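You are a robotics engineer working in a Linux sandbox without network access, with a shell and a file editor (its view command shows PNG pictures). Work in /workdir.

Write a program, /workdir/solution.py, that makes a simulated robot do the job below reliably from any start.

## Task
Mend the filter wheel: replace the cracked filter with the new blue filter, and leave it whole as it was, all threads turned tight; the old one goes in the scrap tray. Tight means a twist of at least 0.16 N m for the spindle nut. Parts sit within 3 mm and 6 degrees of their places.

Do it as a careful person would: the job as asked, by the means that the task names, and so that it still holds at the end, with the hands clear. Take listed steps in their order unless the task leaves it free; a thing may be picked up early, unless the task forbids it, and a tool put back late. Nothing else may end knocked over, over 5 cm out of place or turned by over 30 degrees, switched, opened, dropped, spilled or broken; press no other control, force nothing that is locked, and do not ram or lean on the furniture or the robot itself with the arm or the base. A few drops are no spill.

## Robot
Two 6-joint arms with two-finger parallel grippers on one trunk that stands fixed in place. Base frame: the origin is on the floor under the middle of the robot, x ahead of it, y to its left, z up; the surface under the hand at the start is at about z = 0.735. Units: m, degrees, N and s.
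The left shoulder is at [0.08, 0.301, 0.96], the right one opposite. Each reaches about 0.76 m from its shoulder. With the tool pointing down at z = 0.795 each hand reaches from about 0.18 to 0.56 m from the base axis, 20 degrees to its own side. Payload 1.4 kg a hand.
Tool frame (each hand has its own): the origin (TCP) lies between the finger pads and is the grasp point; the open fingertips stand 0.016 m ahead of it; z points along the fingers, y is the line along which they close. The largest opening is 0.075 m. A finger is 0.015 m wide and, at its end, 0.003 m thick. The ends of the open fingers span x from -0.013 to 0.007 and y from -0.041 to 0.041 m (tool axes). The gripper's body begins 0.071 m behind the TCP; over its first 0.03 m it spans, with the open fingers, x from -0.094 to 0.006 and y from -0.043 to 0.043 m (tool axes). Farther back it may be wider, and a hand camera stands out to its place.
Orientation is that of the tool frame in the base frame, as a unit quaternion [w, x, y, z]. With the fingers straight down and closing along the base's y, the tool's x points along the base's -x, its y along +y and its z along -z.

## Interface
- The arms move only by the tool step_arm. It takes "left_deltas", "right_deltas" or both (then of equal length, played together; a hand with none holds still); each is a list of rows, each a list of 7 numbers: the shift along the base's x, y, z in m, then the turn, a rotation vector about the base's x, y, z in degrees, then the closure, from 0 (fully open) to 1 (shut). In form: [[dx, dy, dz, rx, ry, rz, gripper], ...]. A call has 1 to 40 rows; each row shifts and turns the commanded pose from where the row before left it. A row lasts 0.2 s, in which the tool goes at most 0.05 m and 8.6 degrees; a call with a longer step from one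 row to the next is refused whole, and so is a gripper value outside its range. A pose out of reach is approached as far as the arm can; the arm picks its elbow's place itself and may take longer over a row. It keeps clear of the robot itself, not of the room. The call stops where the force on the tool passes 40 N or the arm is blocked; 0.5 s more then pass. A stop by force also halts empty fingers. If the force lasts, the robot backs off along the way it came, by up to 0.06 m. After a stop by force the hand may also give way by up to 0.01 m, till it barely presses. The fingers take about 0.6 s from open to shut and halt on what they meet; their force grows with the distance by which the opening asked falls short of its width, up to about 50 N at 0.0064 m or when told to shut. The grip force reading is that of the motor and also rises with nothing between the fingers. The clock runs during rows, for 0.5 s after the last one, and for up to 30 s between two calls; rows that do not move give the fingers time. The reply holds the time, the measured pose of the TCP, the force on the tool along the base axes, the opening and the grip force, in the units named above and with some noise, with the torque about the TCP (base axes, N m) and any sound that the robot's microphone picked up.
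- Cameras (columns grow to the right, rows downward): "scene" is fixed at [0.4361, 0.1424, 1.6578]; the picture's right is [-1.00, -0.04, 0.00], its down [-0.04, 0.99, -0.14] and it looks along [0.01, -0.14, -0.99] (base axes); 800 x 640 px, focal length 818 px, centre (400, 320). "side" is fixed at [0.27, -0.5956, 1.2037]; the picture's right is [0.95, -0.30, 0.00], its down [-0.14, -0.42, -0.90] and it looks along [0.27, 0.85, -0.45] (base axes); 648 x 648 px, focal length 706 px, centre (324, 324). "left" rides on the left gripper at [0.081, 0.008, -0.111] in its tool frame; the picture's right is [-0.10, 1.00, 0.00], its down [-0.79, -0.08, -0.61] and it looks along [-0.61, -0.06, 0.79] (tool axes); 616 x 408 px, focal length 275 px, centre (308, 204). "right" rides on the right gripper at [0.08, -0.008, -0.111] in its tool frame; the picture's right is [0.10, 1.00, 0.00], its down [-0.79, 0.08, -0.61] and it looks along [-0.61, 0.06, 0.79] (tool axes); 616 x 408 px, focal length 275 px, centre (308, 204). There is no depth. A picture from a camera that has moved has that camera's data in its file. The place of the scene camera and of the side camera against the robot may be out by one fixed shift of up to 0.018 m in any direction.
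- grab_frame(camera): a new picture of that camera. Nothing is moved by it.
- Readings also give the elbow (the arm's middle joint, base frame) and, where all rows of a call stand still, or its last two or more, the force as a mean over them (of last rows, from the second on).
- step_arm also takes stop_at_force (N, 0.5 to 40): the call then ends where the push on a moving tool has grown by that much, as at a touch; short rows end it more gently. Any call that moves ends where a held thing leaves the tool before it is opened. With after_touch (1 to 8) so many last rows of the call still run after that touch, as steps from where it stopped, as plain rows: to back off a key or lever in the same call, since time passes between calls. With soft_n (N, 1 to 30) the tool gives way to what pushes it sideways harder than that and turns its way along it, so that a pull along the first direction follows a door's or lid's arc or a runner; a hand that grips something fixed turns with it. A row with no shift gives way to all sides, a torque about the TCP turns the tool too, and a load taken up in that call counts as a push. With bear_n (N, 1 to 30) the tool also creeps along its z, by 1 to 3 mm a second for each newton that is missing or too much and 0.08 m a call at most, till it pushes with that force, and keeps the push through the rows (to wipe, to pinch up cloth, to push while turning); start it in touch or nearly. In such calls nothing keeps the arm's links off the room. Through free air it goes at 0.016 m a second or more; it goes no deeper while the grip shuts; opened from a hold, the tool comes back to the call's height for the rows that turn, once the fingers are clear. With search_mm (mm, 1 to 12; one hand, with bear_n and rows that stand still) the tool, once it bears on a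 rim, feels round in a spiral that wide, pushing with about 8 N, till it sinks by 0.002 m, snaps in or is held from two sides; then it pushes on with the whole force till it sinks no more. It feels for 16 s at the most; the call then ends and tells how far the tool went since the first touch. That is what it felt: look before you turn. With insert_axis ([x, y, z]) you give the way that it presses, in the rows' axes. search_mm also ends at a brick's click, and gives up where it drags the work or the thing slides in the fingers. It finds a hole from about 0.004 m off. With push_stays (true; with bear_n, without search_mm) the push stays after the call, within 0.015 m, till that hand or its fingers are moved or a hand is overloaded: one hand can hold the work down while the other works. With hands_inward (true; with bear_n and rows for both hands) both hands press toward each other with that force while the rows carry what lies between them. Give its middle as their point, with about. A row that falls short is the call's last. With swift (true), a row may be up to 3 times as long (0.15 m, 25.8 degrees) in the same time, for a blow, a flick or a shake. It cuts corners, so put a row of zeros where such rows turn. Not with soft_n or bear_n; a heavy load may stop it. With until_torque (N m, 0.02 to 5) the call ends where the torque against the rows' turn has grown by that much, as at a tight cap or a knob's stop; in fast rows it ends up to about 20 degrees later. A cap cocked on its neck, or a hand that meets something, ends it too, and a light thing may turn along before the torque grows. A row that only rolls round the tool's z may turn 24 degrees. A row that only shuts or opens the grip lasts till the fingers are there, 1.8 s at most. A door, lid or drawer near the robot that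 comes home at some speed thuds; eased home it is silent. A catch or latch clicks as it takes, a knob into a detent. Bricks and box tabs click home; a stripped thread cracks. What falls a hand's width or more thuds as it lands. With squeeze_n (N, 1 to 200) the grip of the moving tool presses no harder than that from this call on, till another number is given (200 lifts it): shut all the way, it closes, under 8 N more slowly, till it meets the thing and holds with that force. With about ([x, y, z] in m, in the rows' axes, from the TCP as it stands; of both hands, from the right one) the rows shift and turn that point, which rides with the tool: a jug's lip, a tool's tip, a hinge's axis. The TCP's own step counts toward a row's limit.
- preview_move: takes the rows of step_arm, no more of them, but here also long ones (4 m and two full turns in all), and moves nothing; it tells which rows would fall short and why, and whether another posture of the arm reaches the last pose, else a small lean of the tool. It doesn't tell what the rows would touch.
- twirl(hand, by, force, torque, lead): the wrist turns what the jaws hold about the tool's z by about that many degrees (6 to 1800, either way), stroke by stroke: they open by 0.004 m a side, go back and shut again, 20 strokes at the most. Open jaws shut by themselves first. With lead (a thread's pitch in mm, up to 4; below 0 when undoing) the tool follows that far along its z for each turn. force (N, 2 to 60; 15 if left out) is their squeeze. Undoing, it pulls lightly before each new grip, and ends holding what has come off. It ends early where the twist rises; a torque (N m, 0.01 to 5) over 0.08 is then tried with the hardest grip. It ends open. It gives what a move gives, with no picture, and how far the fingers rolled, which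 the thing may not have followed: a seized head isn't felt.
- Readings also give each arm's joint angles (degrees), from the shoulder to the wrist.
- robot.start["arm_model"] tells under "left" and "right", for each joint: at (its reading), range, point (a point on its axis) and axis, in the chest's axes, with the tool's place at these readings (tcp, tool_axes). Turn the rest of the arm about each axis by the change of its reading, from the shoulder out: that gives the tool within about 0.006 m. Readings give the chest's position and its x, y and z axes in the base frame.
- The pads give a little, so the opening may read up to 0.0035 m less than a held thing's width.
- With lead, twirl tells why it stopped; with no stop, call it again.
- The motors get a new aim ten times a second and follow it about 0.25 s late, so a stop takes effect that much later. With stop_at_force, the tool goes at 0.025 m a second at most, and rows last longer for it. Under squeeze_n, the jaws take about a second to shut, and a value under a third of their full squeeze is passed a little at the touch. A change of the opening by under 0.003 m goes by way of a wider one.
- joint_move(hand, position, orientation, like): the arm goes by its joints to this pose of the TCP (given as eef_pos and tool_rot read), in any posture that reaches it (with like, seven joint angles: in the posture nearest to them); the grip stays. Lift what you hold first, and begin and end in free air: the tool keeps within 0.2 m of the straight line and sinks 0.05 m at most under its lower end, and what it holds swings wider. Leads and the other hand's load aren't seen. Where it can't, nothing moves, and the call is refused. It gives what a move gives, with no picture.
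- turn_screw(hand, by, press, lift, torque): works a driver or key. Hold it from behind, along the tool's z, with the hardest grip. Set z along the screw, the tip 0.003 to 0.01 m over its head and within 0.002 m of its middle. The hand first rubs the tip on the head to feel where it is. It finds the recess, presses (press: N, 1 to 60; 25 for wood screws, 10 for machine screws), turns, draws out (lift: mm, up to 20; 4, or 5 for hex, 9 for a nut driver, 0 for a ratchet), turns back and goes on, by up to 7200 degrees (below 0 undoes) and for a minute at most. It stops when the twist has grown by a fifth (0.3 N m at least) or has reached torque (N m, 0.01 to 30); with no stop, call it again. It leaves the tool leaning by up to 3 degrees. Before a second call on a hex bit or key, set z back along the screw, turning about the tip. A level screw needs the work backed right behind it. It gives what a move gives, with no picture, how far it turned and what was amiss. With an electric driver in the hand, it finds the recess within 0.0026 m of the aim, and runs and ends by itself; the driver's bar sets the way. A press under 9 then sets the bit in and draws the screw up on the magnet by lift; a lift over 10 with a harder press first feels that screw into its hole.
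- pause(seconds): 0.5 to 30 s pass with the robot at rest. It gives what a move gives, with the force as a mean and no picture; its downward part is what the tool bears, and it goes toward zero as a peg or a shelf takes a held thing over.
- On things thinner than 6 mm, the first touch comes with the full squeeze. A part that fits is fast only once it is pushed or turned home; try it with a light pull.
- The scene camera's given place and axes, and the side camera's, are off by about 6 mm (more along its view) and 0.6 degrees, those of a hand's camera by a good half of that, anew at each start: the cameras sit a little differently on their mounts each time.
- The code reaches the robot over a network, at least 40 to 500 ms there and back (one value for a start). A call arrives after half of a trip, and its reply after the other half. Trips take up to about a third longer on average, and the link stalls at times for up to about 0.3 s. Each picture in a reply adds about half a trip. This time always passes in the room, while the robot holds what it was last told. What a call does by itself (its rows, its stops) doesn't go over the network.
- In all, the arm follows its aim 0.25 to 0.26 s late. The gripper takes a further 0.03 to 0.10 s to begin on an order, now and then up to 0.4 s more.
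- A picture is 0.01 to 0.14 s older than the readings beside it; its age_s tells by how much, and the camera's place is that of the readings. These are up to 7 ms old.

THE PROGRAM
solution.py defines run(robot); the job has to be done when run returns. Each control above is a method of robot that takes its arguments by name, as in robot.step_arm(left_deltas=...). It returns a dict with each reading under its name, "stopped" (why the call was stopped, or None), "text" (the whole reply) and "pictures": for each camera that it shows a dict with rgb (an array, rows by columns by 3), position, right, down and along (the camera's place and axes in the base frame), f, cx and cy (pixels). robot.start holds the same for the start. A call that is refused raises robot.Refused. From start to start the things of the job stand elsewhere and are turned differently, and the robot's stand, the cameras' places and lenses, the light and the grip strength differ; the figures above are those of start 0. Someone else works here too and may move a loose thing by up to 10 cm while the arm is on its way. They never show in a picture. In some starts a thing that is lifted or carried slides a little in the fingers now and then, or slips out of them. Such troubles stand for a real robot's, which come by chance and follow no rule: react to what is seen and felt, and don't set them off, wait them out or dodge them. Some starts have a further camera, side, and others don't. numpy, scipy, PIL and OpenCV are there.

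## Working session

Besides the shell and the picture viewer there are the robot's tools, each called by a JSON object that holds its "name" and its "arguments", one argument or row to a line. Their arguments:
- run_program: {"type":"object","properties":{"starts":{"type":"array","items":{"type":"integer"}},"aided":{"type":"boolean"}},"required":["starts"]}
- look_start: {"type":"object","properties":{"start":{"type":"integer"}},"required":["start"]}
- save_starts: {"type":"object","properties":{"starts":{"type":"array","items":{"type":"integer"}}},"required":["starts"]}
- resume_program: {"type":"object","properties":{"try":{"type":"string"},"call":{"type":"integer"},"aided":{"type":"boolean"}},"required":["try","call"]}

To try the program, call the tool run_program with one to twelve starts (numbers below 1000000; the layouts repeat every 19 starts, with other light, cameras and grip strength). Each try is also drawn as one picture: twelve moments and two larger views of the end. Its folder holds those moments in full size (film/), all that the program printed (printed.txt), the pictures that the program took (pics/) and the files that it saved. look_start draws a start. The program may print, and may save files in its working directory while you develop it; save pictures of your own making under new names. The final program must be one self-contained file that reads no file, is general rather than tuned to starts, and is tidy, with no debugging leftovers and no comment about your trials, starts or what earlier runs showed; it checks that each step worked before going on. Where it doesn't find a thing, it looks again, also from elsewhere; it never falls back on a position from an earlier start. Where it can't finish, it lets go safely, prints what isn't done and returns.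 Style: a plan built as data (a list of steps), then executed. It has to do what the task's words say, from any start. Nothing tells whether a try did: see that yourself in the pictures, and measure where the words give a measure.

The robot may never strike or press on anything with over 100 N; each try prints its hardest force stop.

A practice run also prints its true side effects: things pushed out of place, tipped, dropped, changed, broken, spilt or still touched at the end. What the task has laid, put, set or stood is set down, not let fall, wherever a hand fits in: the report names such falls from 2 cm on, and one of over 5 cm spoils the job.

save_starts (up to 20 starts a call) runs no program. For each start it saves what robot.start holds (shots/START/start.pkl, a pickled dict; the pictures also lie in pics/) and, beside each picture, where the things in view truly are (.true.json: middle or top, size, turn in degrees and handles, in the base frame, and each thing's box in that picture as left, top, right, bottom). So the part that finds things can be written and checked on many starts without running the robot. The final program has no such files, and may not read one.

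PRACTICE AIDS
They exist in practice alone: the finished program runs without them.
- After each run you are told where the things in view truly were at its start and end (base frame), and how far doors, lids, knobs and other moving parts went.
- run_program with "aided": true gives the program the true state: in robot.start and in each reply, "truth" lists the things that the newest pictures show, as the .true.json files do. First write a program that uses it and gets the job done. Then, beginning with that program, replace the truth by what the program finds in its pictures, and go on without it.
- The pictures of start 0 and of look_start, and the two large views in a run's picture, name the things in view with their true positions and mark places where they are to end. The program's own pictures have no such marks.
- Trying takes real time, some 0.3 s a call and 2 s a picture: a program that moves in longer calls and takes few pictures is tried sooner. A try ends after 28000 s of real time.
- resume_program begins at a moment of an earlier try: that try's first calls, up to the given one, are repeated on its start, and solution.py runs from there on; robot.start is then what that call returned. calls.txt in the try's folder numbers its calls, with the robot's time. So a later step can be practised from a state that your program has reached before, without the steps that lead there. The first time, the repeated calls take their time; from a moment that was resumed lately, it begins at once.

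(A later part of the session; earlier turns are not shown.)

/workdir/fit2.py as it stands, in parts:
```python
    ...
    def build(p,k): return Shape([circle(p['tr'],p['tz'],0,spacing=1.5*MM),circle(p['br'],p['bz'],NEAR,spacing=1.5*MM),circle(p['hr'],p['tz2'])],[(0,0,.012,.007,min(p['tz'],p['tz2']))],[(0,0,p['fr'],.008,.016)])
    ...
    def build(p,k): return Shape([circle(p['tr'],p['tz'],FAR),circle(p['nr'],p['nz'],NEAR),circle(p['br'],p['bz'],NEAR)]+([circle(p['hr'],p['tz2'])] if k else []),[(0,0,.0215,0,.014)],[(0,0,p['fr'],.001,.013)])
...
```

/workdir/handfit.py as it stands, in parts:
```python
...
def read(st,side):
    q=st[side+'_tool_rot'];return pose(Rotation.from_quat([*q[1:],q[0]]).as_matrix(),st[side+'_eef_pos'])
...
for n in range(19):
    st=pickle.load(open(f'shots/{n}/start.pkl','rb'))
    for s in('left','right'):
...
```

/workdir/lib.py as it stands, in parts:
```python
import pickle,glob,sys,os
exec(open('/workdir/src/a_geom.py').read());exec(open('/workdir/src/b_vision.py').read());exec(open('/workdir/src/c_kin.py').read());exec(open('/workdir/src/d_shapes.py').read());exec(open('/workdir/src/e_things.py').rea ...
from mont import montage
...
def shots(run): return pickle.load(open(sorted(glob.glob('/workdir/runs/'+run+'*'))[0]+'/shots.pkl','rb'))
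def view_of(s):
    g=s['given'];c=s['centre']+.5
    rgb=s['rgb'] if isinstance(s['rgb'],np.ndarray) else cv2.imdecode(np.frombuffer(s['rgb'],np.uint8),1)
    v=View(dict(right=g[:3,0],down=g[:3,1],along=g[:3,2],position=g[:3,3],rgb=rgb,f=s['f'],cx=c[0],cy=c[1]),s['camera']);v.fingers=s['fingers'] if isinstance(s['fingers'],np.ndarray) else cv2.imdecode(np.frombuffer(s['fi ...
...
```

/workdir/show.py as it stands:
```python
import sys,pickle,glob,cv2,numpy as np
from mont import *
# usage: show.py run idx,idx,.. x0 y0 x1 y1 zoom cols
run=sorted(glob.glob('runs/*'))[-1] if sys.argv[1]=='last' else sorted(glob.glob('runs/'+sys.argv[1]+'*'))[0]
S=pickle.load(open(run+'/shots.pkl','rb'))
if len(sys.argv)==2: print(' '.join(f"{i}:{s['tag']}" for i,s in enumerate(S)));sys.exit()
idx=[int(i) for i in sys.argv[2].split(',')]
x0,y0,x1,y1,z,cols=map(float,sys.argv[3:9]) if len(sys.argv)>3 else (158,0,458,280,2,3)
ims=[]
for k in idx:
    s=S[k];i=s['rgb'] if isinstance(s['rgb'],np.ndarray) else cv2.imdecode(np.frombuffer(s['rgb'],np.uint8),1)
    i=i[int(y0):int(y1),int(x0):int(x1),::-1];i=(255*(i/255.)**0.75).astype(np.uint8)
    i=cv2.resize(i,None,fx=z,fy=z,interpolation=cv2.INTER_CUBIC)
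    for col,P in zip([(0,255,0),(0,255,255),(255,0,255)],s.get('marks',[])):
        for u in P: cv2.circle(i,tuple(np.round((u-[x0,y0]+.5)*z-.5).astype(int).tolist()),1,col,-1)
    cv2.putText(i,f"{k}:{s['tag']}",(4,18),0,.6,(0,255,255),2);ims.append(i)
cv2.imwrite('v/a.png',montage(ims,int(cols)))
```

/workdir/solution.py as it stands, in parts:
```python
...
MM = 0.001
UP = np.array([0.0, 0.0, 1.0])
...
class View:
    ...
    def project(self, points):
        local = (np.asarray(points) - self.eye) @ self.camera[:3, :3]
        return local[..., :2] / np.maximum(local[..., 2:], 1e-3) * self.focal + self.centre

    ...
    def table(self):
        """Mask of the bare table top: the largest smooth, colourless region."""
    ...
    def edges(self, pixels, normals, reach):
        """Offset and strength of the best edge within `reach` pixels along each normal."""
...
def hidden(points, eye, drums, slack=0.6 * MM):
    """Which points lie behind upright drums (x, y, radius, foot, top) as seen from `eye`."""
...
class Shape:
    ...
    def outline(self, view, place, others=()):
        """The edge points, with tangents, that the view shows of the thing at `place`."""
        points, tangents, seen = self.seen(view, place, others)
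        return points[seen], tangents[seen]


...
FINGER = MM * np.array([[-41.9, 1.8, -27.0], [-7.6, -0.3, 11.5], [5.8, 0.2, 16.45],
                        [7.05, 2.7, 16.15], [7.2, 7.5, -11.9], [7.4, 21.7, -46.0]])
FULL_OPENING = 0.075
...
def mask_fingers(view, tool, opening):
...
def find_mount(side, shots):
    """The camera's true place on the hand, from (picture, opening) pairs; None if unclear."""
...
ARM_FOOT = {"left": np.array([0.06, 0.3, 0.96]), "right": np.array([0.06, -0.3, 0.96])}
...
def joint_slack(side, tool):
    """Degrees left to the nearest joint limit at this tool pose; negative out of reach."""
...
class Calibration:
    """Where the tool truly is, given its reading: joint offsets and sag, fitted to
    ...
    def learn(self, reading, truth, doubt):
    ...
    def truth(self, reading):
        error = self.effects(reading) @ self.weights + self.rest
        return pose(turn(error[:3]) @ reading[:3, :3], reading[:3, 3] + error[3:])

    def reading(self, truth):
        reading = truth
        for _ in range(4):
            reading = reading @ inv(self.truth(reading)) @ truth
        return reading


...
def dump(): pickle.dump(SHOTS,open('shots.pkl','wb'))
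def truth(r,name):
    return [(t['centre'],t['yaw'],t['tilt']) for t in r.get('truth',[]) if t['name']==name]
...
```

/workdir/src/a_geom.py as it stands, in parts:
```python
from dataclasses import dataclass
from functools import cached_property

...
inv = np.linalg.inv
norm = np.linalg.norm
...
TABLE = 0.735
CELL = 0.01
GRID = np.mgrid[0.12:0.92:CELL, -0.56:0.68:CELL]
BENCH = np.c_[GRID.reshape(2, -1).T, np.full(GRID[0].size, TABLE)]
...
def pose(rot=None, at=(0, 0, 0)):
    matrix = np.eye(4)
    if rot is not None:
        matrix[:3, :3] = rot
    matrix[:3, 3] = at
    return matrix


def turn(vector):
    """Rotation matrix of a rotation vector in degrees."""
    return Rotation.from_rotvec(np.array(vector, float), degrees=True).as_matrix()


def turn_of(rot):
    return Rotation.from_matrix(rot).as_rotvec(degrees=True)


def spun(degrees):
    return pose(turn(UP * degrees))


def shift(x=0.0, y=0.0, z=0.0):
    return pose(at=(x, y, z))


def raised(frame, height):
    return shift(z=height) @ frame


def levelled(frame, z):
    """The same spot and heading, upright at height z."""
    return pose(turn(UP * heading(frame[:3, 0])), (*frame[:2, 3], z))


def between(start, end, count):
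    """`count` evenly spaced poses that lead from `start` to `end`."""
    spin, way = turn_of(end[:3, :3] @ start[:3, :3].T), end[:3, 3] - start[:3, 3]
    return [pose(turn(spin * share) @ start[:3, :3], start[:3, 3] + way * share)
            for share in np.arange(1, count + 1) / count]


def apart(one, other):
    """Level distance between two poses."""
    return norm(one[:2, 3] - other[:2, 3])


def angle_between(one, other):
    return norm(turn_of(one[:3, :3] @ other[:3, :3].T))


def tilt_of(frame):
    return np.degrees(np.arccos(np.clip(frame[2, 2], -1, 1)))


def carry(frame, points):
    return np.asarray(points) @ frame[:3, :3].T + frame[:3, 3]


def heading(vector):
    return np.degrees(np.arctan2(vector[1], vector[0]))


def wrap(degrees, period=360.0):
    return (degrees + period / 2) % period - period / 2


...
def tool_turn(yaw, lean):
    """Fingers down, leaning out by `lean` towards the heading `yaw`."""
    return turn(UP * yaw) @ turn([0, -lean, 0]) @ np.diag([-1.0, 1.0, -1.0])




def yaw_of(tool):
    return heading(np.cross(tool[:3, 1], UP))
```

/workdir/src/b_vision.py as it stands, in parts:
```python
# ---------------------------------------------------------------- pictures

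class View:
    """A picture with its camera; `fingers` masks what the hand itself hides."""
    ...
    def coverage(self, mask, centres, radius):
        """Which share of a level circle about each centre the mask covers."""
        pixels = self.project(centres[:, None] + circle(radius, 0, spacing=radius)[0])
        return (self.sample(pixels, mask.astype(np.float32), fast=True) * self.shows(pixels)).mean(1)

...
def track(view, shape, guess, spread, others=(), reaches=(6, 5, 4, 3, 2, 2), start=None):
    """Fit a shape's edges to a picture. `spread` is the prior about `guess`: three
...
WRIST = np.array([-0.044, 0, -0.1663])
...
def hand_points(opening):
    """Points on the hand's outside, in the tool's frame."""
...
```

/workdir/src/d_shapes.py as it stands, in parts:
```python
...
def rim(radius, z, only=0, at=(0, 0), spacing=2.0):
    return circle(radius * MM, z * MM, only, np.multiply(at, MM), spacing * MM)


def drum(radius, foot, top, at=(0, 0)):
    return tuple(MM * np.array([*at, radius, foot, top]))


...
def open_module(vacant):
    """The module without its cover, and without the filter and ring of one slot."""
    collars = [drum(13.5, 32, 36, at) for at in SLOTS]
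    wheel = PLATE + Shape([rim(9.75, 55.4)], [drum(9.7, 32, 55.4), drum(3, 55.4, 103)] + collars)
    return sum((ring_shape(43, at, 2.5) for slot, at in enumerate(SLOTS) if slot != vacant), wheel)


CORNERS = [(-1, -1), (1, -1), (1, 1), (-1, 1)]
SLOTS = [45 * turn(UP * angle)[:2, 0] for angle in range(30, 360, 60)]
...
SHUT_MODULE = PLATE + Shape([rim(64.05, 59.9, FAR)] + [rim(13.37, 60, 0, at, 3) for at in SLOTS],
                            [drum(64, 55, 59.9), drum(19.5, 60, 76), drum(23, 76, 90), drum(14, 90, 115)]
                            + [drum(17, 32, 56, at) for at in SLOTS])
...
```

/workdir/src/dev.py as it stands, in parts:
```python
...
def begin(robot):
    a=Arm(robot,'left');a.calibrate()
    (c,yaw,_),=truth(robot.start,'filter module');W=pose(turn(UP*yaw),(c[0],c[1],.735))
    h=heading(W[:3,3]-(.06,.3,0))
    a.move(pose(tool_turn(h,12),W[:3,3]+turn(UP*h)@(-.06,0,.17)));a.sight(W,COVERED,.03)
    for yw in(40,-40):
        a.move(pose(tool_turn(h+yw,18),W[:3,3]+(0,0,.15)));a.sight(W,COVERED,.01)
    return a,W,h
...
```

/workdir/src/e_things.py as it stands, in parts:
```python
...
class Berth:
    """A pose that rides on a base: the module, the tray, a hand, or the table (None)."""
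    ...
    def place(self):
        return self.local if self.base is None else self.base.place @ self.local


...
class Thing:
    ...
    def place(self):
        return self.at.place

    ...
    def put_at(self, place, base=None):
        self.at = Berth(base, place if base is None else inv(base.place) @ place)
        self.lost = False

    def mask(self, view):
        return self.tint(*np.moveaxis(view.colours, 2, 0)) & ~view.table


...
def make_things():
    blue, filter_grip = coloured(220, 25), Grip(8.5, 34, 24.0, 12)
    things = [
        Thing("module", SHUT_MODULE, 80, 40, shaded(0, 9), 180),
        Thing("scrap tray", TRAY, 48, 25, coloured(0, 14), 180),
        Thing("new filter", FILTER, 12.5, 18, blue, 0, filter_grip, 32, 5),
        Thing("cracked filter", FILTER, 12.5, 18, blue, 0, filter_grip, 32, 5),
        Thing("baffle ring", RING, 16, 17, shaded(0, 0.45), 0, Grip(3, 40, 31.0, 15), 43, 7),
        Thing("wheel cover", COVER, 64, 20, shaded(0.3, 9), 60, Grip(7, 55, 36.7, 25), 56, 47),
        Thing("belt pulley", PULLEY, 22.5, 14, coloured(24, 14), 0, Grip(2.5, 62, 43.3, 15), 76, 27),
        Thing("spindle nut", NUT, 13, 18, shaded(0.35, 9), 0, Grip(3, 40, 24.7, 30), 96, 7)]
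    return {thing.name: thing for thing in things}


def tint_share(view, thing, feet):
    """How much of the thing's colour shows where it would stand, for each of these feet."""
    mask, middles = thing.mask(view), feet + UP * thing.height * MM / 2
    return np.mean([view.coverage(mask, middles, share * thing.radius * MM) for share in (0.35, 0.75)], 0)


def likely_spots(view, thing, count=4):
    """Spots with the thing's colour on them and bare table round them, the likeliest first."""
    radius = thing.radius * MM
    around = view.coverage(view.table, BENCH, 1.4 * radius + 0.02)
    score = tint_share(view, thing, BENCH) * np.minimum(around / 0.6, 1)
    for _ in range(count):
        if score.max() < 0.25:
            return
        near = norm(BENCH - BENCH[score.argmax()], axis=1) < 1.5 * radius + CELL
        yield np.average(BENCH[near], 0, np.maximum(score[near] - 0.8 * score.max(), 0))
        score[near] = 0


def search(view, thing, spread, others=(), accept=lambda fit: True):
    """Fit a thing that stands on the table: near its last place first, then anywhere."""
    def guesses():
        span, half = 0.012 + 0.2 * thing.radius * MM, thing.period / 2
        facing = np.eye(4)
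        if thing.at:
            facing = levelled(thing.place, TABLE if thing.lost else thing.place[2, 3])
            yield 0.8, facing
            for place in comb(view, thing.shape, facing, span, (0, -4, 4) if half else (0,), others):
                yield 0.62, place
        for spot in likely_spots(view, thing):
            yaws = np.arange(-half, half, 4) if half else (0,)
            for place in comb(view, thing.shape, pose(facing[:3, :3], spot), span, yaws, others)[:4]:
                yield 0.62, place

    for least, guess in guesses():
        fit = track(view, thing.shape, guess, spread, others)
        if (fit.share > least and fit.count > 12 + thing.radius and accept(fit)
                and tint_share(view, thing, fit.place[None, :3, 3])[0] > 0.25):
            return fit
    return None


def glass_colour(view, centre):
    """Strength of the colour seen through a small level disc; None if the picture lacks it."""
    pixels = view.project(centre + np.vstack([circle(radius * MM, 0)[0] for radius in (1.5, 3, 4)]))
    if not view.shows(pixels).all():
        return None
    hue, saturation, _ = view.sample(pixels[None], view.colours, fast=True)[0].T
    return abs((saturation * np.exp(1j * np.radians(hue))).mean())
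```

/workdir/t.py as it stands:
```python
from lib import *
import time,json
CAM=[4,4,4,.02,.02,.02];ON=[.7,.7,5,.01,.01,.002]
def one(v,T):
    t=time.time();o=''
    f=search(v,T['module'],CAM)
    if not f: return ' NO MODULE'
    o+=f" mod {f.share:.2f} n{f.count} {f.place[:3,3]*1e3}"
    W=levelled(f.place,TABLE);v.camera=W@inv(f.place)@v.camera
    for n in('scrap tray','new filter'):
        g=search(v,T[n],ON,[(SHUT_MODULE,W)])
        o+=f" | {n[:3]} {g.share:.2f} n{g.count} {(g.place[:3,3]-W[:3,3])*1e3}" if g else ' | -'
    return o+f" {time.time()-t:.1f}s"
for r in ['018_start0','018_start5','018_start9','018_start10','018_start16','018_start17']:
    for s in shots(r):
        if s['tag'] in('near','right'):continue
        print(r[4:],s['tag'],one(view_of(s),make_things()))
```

View /workdir/v/a.png

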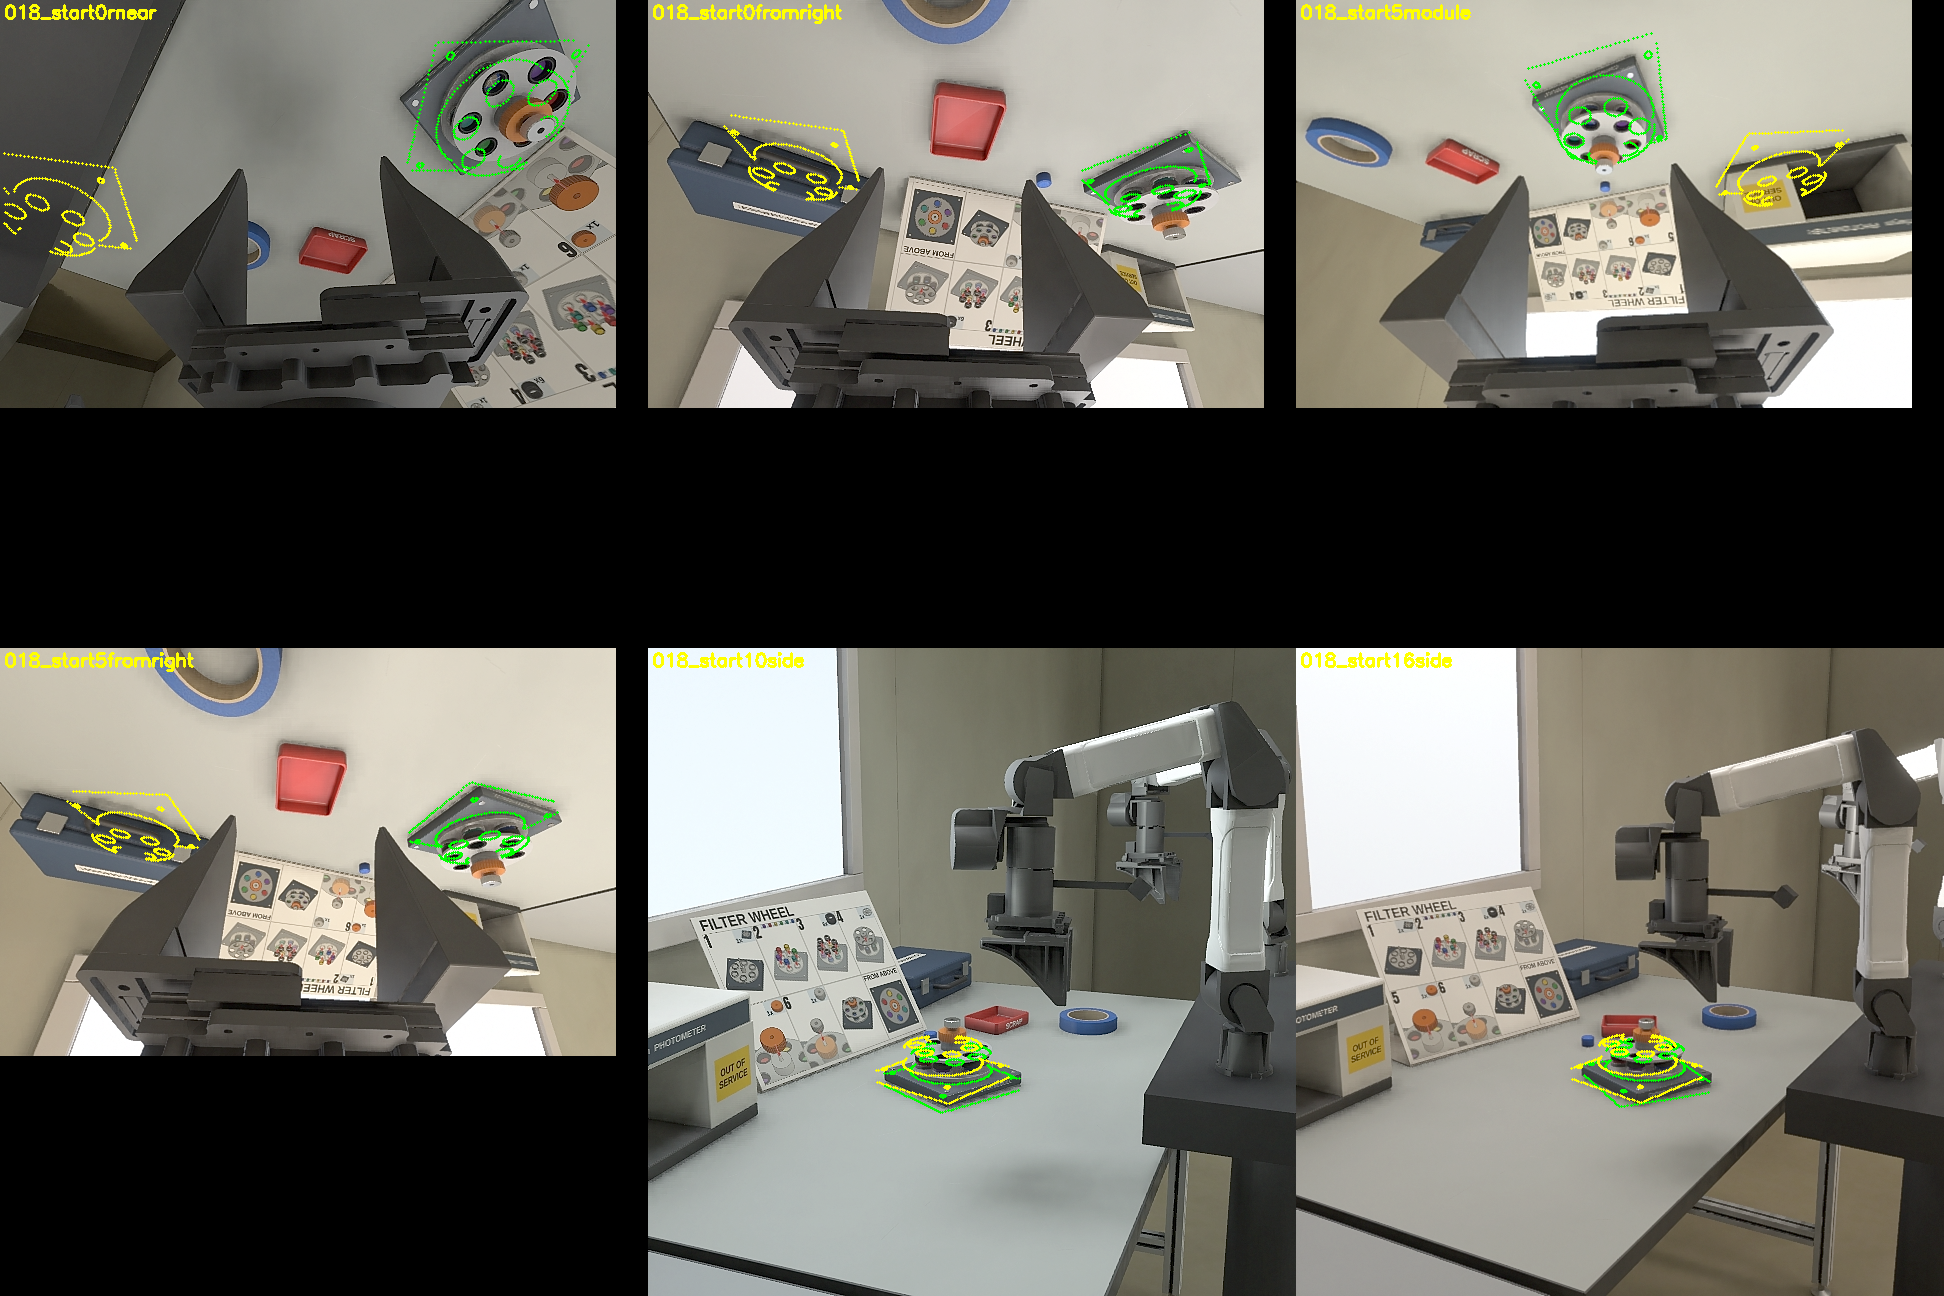

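```bash
cd /workdir && python3 - <<'E'
p='src/e_things.py';s=open(p).read()
s=s.replace('''    mask, middles = thing.mask(view), feet + UP * thing.height * MM / 2
    return np.mean([view.coverage(mask, middles, share * thing.radius * MM) for share in (0.35, 0.75)], 0)''',
'''    mask = thing.mask(view)
    return np.mean([view.coverage(mask, feet + UP * high * thing.height * MM, wide * thing.radius * MM)
                    for wide, high in ((0.4, 0.5), (0.9, 0.15), (0.8, 0.9))], 0)''')
s=s.replace("np.minimum(around / 0.6, 1)","np.minimum(around + 0.5, 2.5 * around).clip(0, 1)")
s=s.replace('SHUT_MODULE, 80, 40,','SHUT_MODULE, 88, 62,').replace("0.012 + 0.2 * thing.radius","0.011 + 0.3 * thing.radius")
open(p,'w').write(s)
E
sed -i 's/ON=\[.7,.7,5,.01,.01,.002\]/ON=[.5,.5,5,.01,.01,.0005]/' t.py; python3 t.py | cut -c1-150
```

```text
start0 module  mod 0.92 n356 [482.84 198.42 727.49] | scr 1.00 n120 [  38.32 -339.78   -1.15] | new 1.00 n61 [  90.83 -160.08   -0.31] 0.8s
start0 rnear  mod 0.98 n370 [484.15 202.42 728.09] | scr 1.00 n120 [  39.32 -337.72   -1.28] | - 0.9s
start0 scene  mod 0.91 n455 [488.39 196.93 749.91] | scr 0.88 n105 [  42.85 -335.4    -0.38] | new 1.00 n61 [  92.33 -157.28    0.06] 1.5s
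start0 side  NO MODULE
start0 fromright  NO MODULE
start5 module  mod 0.66 n244 [512.43 167.   709.61] | scr 1.00 n120 [  -1.48 -310.91   -0.98] | new 1.00 n61 [ 222.17 -101.2    -0.3 ] 0.8s
start5 rnear  mod 0.90 n360 [541.01 168.71 725.53] | scr 1.00 n120 [  -9.49 -305.64   -1.27] | new 0.92 n56 [213.01 -97.92  -0.42] 0.8s
start5 scene  mod 0.97 n413 [535.85 160.52 749.73] | scr 0.90 n108 [  18.71 -303.29    0.2 ] | new 1.00 n61 [219.79 -78.84  -0.31] 2.0s
start5 side  mod 0.97 n448 [534.17 146.26 743.25] | scr 0.99 n119 [  16.73 -303.13   -0.76] | new 1.00 n61 [219.87 -77.25  -0.1 ] 1.0s
start5 fromright  NO MODULE
start9 module  mod 0.82 n307 [530.08 178.27 722.68] | - | new 0.74 n45 [ 132.82 -398.45   -0.3 ] 0.8s
start9 rnear  mod 0.90 n354 [536.08 182.66 724.96] | - | - 0.6s
start9 scene  mod 0.97 n450 [531.46 183.48 743.25] | scr 0.70 n84 [ 163.28 -245.57   -1.12] | new 0.95 n58 [ 153.32 -388.59   -0.16] 2.1s
start9 side  mod 0.98 n441 [532.39 194.88 735.48] | scr 0.74 n89 [ 158.9  -246.47    0.07] | - 1.9s
start9 fromright  mod 0.89 n336 [540.32 182.98 723.24] | scr 0.98 n118 [ 165.07 -247.15   -1.09] | new 1.00 n47 [ 155.49 -392.04   -0.2 ] 1.0s
start10 module  mod 0.89 n347 [510.16 153.94 729.49] | scr 1.00 n120 [  30.5  -341.14   -0.76] | new 0.85 n35 [ 118.26 -203.9    -0.07] 0.8s
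start10 rnear  mod 0.98 n373 [509.07 156.6  724.46] | scr 1.00 n120 [  33.87 -340.93   -1.08] | - 0.9s
start10 scene  mod 0.98 n415 [528.28 187.78 749.9 ] | scr 0.93 n111 [  46.96 -339.44   -0.19] | new 0.67 n40 [ 128.   -197.98   -0.24] 3.2s
start10 side  mod 0.85 n323 [539.63 162.97 742.64] | scr 1.00 n120 [  42.62 -334.48   -0.05] | - 0.9s
start10 fromright  mod 0.93 n346 [524.15 170.7  741.34] | scr 0.81 n97 [  44.84 -342.55    1.23] | new 1.00 n61 [ 129.4  -195.44   -0.36] 0.7s
start16 module  mod 0.92 n363 [488.14 211.22 738.96] | scr 1.00 n73 [ 150.44 -228.72   -0.22] | new 0.97 n59 [ 184.94 -116.43   -0.36] 0.9s
start16 rnear  mod 0.97 n363 [484.6  204.35 737.18] | - | new 1.00 n61 [ 185.28 -117.06   -0.48] 0.8s
start16 scene  mod 0.96 n410 [478.56 205.25 734.29] | scr 0.98 n118 [ 154.54 -227.83   -0.83] | new 0.92 n56 [ 184.58 -116.51   -0.24] 1.3s
start16 side  mod 0.78 n299 [488.66 180.91 726.58] | scr 0.97 n73 [ 154.34 -221.1    -0.11] | new 1.00 n61 [ 184.21 -112.76   -0.14] 0.8s
start16 fromright  mod 0.84 n304 [456.76 208.72 720.92] | scr 0.94 n100 [ 165.97 -218.26   -1.24] | new 0.93 n57 [ 191.74 -103.75   -0.38] 0.9s
start17 module  mod 0.97 n346 [409.16 179.02 739.13] | scr 0.89 n75 [ 151.5  -175.3    -0.11] | new 1.00 n61 [226.08 -50.26  -0.34] 1.1s
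start17 rnear  mod 0.98 n350 [395.36 181.07 729.7 ] | - | new 1.00 n61 [226.45 -46.09  -0.45] 1.4s
start17 scene  mod 0.94 n439 [412.62 205.18 730.16] | scr 0.79 n95 [ 149.18 -176.54   -0.76] | new 1.00 n61 [224.72 -52.22  -0.08] 3.1s
start17 side  mod 0.99 n456 [409.2  202.32 733.49] | - | - 2.1s
start17 fromright  NO MODULE
```

```bash
cd /workdir && python3 - <<'E'
p='src/e_things.py';s=open(p).read()
s=s.replace('''        fit = track(view, thing.shape, guess, spread, others)
''','''        fit = track(view, thing.shape, guess, spread, others)
        if 0.35 < fit.share < 0.8:
            fit = track(view, thing.shape, guess, spread, others, (8, 6, 5, 4, 3, 2, 2), fit.place)
''')
open(p,'w').write(s)
E
cat > t2.py <<'E'
from lib import *
import time
CAM=[4,4,4,.02,.02,.02]
for r in ['018_start0','018_start5','018_start9','018_start10','018_start16','018_start17']:
    S=shots(r);m=make_things()['module']
    f=search(view_of([s for s in S if s['tag']=='scene'][0]),m,CAM);m.put_at(levelled(f.place,TABLE));o=r[4:]
    for s in S:
        if s['tag'] in('near','right','scene'):continue
        f=search(view_of(s),m,CAM)
        if f: d=inv(m.place)@f.place;o+=f" |{s['tag']} {f.share:.2f} {norm(d[:3,3])*1e3:.0f}mm {norm(turn_of(d[:3,:3])):.1f}"
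        else: o+=f" |{s['tag']} NO"
    print(o)
# scene pictures of all saved starts (arms still in their start poses)
import json
for n in sorted(map(int,os.listdir('shots'))):
    st=pickle.load(open(f'shots/{n}/start.pkl','rb'));v=View(st['pictures']['scene']);T=make_things()
    tr={t['name']:t for t in json.load(open(f'shots/{n}/pics/000_scene.true.json'))['things']}
    f=search(v,T['module'],CAM);o=f"{n}"
    if f and 'filter module' in tr:
        c=tr['filter module'];o+=f" mod {f.share:.2f} {(f.place[:2,3]-c['centre'][:2])*1e3} yaw{wrap(heading(f.place[:3,0])-c['yaw'],180):.1f}"
        W=pose(turn(UP*(heading(f.place[:3,0])+wrap(c['yaw']-heading(f.place[:3,0]),180))),(*c['centre'][:2],TABLE));v.camera=W@inv(f.place)@v.camera
        g=search(v,T['new filter'],[.5,.5,5,.01,.01,.0005],[(SHUT_MODULE,W)])
        o+=f" new {g.share:.2f} {(g.place[:2,3]-tr['blue filter']['centre'][:2])*1e3 if 'blue filter' in tr else g.place[:2,3]}" if g else f" new - {'blue filter' in tr}"
        g=search(v,T['scrap tray'],[.5,.5,5,.01,.01,.0005],[(SHUT_MODULE,W)]);o+=f" tray {g.share:.2f}" if g else ' tray -'
    else: o+=f" {f and f.share} {'filter module' in tr}"
    print(o)
E
python3 t2.py
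```

```text
start0 |module 0.92 9mm 1.7 |rnear 0.98 10mm 2.2 |side NO |fromright NO
start5 |module 0.87 35mm 6.9 |rnear 0.90 14mm 7.0 |side 0.97 17mm 0.3 |fromright 0.86 25mm 3.4
start9 |module 0.82 13mm 3.7 |rnear 0.89 11mm 3.9 |side 0.98 11mm 0.6 |fromright 0.88 15mm 1.1
start10 |module 0.89 39mm 3.2 |rnear 0.98 38mm 3.4 |side 0.85 28mm 0.4 |fromright 0.92 19mm 2.6
start16 |module 0.92 12mm 1.4 |rnear 0.97 6mm 1.2 |side 0.76 28mm 0.4 |fromright 0.84 26mm 3.8
start17 |module 0.97 27mm 2.4 |rnear 0.98 30mm 2.9 |side 0.99 5mm 0.4 |fromright 0.76 10mm 1.3
0 mod 0.91 [-1.6  -5.07] yaw-0.2 new 1.00 [-0.2  -0.01] tray 0.88
1 mod 0.96 [-4.36 18.8 ] yaw-0.3 new 0.98 [ 1.94 -0.08] tray 0.63
2 mod 0.98 [  8.63 -14.16] yaw-0.2 new 0.87 [ 0.09 -2.33] tray 0.73
3 mod 0.87 [1.84 6.39] yaw0.5 new 0.98 [-0.88  0.67] tray -
4 mod 0.98 [-14.34  10.75] yaw-0.8 new - True tray -
5 mod 0.97 [-5.12 -1.52] yaw-0.2 new 1.00 [ 1.06 -0.06] tray 0.99
6 mod 0.92 [ -0.97 -10.81] yaw-0.1 new 0.98 [ 0.05 -0.07] tray 0.71
7 mod 0.93 [ 8.13 -5.53] yaw-0.7 new - True tray 0.71
8 mod 0.98 [4.71 6.06] yaw0.4 new 1.00 [0.8  0.94] tray 0.68
9 mod 0.95 [-7.54 -1.51] yaw0.6 new 0.98 [-0.52 -0.1 ] tray 0.68
10 None True
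11 mod 0.96 [-15.11  -5.56] yaw-0.0 new 0.72 [ 0.09 -2.14] tray 0.82
12 mod 0.83 [-2.4  -9.48] yaw-0.3 new - True tray -
13 mod 0.98 [-12.87  -7.72] yaw0.4 new 0.72 [-0.78 -2.02] tray 1.00
14 mod 0.88 [0.94 9.41] yaw-0.2 new 0.92 [ 1.93 -0.39] tray 0.70
15 None True
16 mod 0.96 [-2.44 -5.81] yaw0.2 new 0.93 [-0.87 -2.17] tray 0.97
17 None True
18 None True
19 None True
24 mod 0.95 [-23.77  16.17] yaw0.5 new 1.00 [ 1.43 -0.03] tray 0.75
28 mod 0.95 [-0.54 12.01] yaw0.1 new 1.00 [-0.42 -1.51] tray 0.87
43 mod 0.99 [ 0.83 -4.05] yaw0.2 new 0.85 [0.94 0.  ] tray 0.98
47 None True
62 mod 0.88 [17.55 -6.6 ] yaw0.6 new 1.00 [ 1.12 -0.05] tray 0.96
```

```bash
cd /workdir && cat > src/f_arm.py <<'E'


# ---------------------------------------------------------------- cameras and arms

class Mishap(Exception):
    """A step went wrong in a way that another attempt may mend."""


class FixedCamera:
    def __init__(self, robot, name):
        self.robot, self.name, self.camera = robot, name, None

    @property
    def aligned(self):
        return self.camera is not None

    def look(self):
        return View(self.robot.grab_frame(camera=self.name)["pictures"][self.name], self.camera)

    def align(self, view, correction, doubt):
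        self.camera = view.camera = correction @ view.camera


class Arm:
    """One arm with its hand and camera. All poses are true ones, not readings."""

    def __init__(self, robot, side):
        self.robot, self.side = robot, side
        self.calibration = Calibration(side)
        self.mount = None
        self.closure = 0.0
        self.load = None
        self.home = pose(tool_turn(0, 0), (0.27, 0.42 if side == "left" else -0.42, 0.98))
        self.note(robot.start)

    def note(self, reply):
        w, x, y, z = reply[self.side + "_tool_rot"]
        self.reading = pose(Rotation.from_quat([x, y, z, w]).as_matrix(), reply[self.side + "_eef_pos"])
        self.opening = reply[self.side + "_grip_width"]
        self.twist = reply[self.side + "_wrist_torque"][2]
        self.stopped = reply.get("stopped")

    @property
    def place(self):
        return self.calibration.truth(self.reading)

    @property
    def aligned(self):
        return len(self.calibration.sightings) >= 3

    def slack(self, tool):
        return joint_slack(self.side, tool @ inv(self.place) @ self.reading)

    def send(self, rows, **options):
        rows = [[float(value) for value in (*row, self.closure)] for row in rows]
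        self.note(self.robot.step_arm(**{self.side + "_deltas": rows}, **options))
        if self.load and self.opening < (self.load.grip.width - 7) * MM:
            part, self.load = self.load, None
            part.put_at(part.place)
            part.lost = True
            raise Mishap(f"the {part.name} slipped out of the fingers")

    def follow(self, poses, **options):
        """Change the command by as much as these poses differ from one to the next."""
        readings = [self.calibration.reading(place) for place in poses]
        self.send([(*(b[:3, 3] - a[:3, 3]), *turn_of(b[:3, :3] @ a[:3, :3].T))
                   for a, b in zip(readings, readings[1:])], **options)

    def move(self, goal, pace=0.025):
        """Go straight to a pose, `pace` metres a row."""
        start = self.place
        rows = max(norm(goal[:3, 3] - start[:3, 3]) / pace, angle_between(goal, start) / 7)
        self.follow([start] + between(start, goal, min(int(rows) + 1, 40)))
        if self.stopped:
            raise Mishap(f"the {self.side} arm was stopped: {self.stopped}")

    def feel(self, distance, stride=2 * MM, limit=2.2 * MM):
        """Go straight up (or down, if negative) in short strides, as long as the hand keeps up.
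        Takes back what it fell behind by, and tells whether it got all the way."""
        count = int(np.ceil(abs(distance) / stride))
        stride, aim, lag = distance / count, self.place, 0.0
        for _ in range(count):
            before = self.place[2, 3]
            self.follow([aim, raised(aim, stride)])
            aim = raised(aim, stride)
            lag = max(0.0, 0.9 * lag + abs(stride) - np.sign(stride) * (self.place[2, 3] - before))
            if lag > limit or self.stopped:
                self.follow([aim, raised(aim, -np.sign(stride) * lag)])
                return False
        return True

    def jaws(self, opening, **options):
        self.closure = float(np.clip(1 - opening / FULL_OPENING, 0, 1))
        self.send([np.zeros(6)], **options)

    def picture(self):
        return self.robot.grab_frame(camera=self.side)["pictures"][self.side]

    def find_camera(self):
        """Learn how the camera sits on the hand, from the fingers in its picture."""
        shots = []
        for opening in (0.03, 0.075):
            self.jaws(opening)
            shots.append((self.picture(), self.opening))
        self.mount = find_mount(self.side, shots)
        return self.mount is not None

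    def look(self):
        view = View(self.picture(), self.place @ self.mount)
        mask_fingers(view, self.place, self.opening)
        return view

    def align(self, view, correction, doubt):
        self.calibration.learn(self.reading, correction @ self.place, doubt)
        view.camera = self.place @ self.mount
E
cat > src/g_scene.py <<'E'


# ---------------------------------------------------------------- what is where

# How far a fit may stray from its guess: three turns (degrees), three shifts (m).
ANY_WAY = (4, 4, 4, 20 * MM, 20 * MM, 20 * MM)
ON_TABLE = (0.5, 0.5, 5, 10 * MM, 10 * MM, 0.5 * MM)
ON_AXIS = (1, 1, 2, 0.2 * MM, 0.2 * MM, 2 * MM)
JUST_GRIPPED = (0.5, 0.5, 2, 1.5 * MM, 1.5 * MM, 0.3 * MM)
SLID = (4, 4, 4, 3 * MM, 3 * MM, 3 * MM)

CLUTTER_HEIGHT = 0.045


class Scene:
    """The things and the bare table, kept up to date from pictures. The module is the landmark
    by which every camera is set right."""

    def __init__(self):
        self.things = make_things()
        self.module, self.tray = self.things["module"], self.things["scrap tray"]
        self.bare = np.zeros(len(BENCH), bool)
        self.slot = None

    def seat_of(self, part):
        spot = SLOTS[self.slot] if part.seat < self.things["wheel cover"].seat else (0, 0)
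        return Berth(self.module, shift(*np.multiply((*spot, part.seat), MM)))

    def assume_whole(self, slot):
        self.slot, self.module.body = slot, open_module(slot)
        for part in self.things.values():
            if part.grip and part.name != "new filter":
                part.put_at(self.seat_of(part).place, self.module)
        nut = self.things["spindle nut"]
        nut.put_at(raised(nut.place, -THREAD), self.module)

    def others(self, thing):
        return [other for other in self.things.values() if other is not thing and not other.lost]

    def screens(self, thing):
        """What may hide a thing's edges. A seated cover counts among the module's own edges."""
        return [(other.body, other.place) for other in self.others(thing)
                if not (thing is self.module and other.name == "wheel cover" and other.base is thing)]

    def observe(self, camera):
        """A new picture. If the module shows in it, it sets the camera right (`view.sure`)."""
        view, module, cover = camera.look(), self.module, self.things["wheel cover"]
        module.shape = SHUT_MODULE if self.slot is None or cover.base is module else module.body
        screens, fit = self.screens(module), None
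        if module.lost or len(module.shape.outline(view, module.place, screens)[0]) > 130:
            fit = search(view, module, ANY_WAY, screens)
        if fit:
            if module.lost or camera.aligned and (apart(fit.place, module.place) > 0.02
                                                  or angle_between(fit.place, module.place) > 6):
                module.put_at(levelled(fit.place, TABLE))
            camera.align(view, module.place @ inv(fit.place), fit.scatter)
        view.sure = fit is not None
        return view

    def map_table(self, view):
        self.bare |= view.coverage(view.table, BENCH, 2 * MM) > 0.9

    def locate(self, view, thing):
        """Bring a thing's place up to date; tells whether the picture shows it."""
        if thing.base is self.module and not thing.lost:
            fit = track(view, thing.shape, thing.place, ON_AXIS, self.screens(thing))
            if not view.sure or fit.share < 0.5:
                return False
            thing.put_at(raised(thing.place, fit.place[2, 3] - thing.place[2, 3]), self.module)
            return True

        def unclaimed(fit):
            return all(apart(fit.place, other.place) > 0.8 * other.radius * MM
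                       for other in self.others(thing) if other.base is None and other.grip or
                       other is self.module or other is self.tray)

        fit = search(view, thing, ON_TABLE, self.screens(thing), unclaimed)
        if fit:
            thing.put_at(levelled(fit.place, fit.place[2, 3]))
        return fit is not None

    def room(self, ignoring=None):
        """For each cell of the table, the distance to the nearest thing or unseen place."""
        bare = np.pad(self.bare.reshape(GRID.shape[1:]).astype(np.uint8), 1)
        room = CELL * cv2.distanceTransform(bare, cv2.DIST_L2, 5)[1:-1, 1:-1].ravel() + 0.015
        for thing in self.others(ignoring):
            if not isinstance(thing.base, Arm):
                outer = (1.3 if thing.period == 180 else 1) * thing.radius * MM
                room = np.minimum(room, norm(BENCH[:, :2] - thing.place[:2, 3], axis=1) - outer)
        return room

    def obstacles(self, ignoring=None):
        """Drums (x, y, radius, top) of the known things, and of whatever else is on the table."""
        known, unknown = [], ~self.bare
        for thing in self.things.values():
            if thing.lost or isinstance(thing.base, Arm):
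                continue
            unknown &= norm(BENCH[:, :2] - thing.place[:2, 3], axis=1) > 1.3 * thing.radius * MM + 0.025
            if thing is not ignoring:
                solids = thing.body.solids
                tops = carry(thing.place, solids[:, [0, 1, 4]])
                known.append(np.c_[tops[:, :2], solids[:, 2], tops[:, 2]])
        rest = BENCH[unknown]
        return np.vstack(known), np.c_[rest[:, :2], np.full(len(rest), 0.003), rest[:, 2] + CLUTTER_HEIGHT]


def gaps(points, drums, within=0.03):
    """How near the points come to each of the drums that are close at all."""
    points = points[points[:, 2] < drums[:, 3].max(initial=0) + within]
    if not len(points):
        return np.zeros(0)
    margin = drums[:, 2:3] + within
    drums = drums[((drums[:, :2] > points[:, :2].min(0) - margin)
                   & (drums[:, :2] < points[:, :2].max(0) + margin)).all(1)]
    level = norm(points[:, None, :2] - drums[:, :2], axis=2) - drums[:, 2]
    return np.maximum(level, points[:, None, 2] - drums[:, 3]).min(0)


def grasp(part, place, yaw, lean):
    """The tool pose that holds an upright part standing at `place`."""
    rot = tool_turn(yaw, lean)
    ahead = np.clip((lean - 28) / 5, -4, 2.5)
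    tips = place[:3, 3] + turn(UP * yaw) @ (ahead * MM, 0, part.grip.tips * MM)
    return pose(rot, tips - rot @ (FINGER[2] * (1, 0, 1)))


def awkwardness(arm, tool, part, obstacles, headroom):
    """What speaks against working at this pose: little reach left, and things close by."""
    slack = min(arm.slack(tool), arm.slack(raised(tool, headroom)) + 3)
    if slack < 5 or abs(yaw_of(tool)) > 86 or carry(tool, WRIST)[0] < 0.17:
        return np.inf
    points = carry(tool, hand_points(part.grip.opening * MM))
    known, unknown = (gaps(points, drums) for drums in obstacles)
    if known.min(initial=1) < -0.5 * MM or points[:, 2].min() < TABLE + 1 * MM:
        return np.inf
    nearest = np.sort(known)[:6]
    crowding = (np.clip(1 - nearest / 0.012, 0, 1) ** 2).sum()
    crowding += 4 * np.clip(1 - unknown.min(initial=1) / 0.012, 0, 1)
    aside = abs(wrap(yaw_of(tool) - heading(tool[:3, 3] - ARM_FOOT[arm.side])))
    return 2 * crowding + max(0, 14 - slack) / 4 + (aside / 70) ** 2
E
cat > src/h_job.py <<'E'


# ---------------------------------------------------------------- handling

LEANS = (10, 13, 16, 19, 22, 25, 29, 33, 37, 41, 45, 48, 51)
STEEPEST_AT_SEAT = 25
YAWS = np.arange(-80, 81, 10)
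HOVER = 0.055
LAY_BY, HANDOVER = (0.33, 0.36), (0.38, -0.02)
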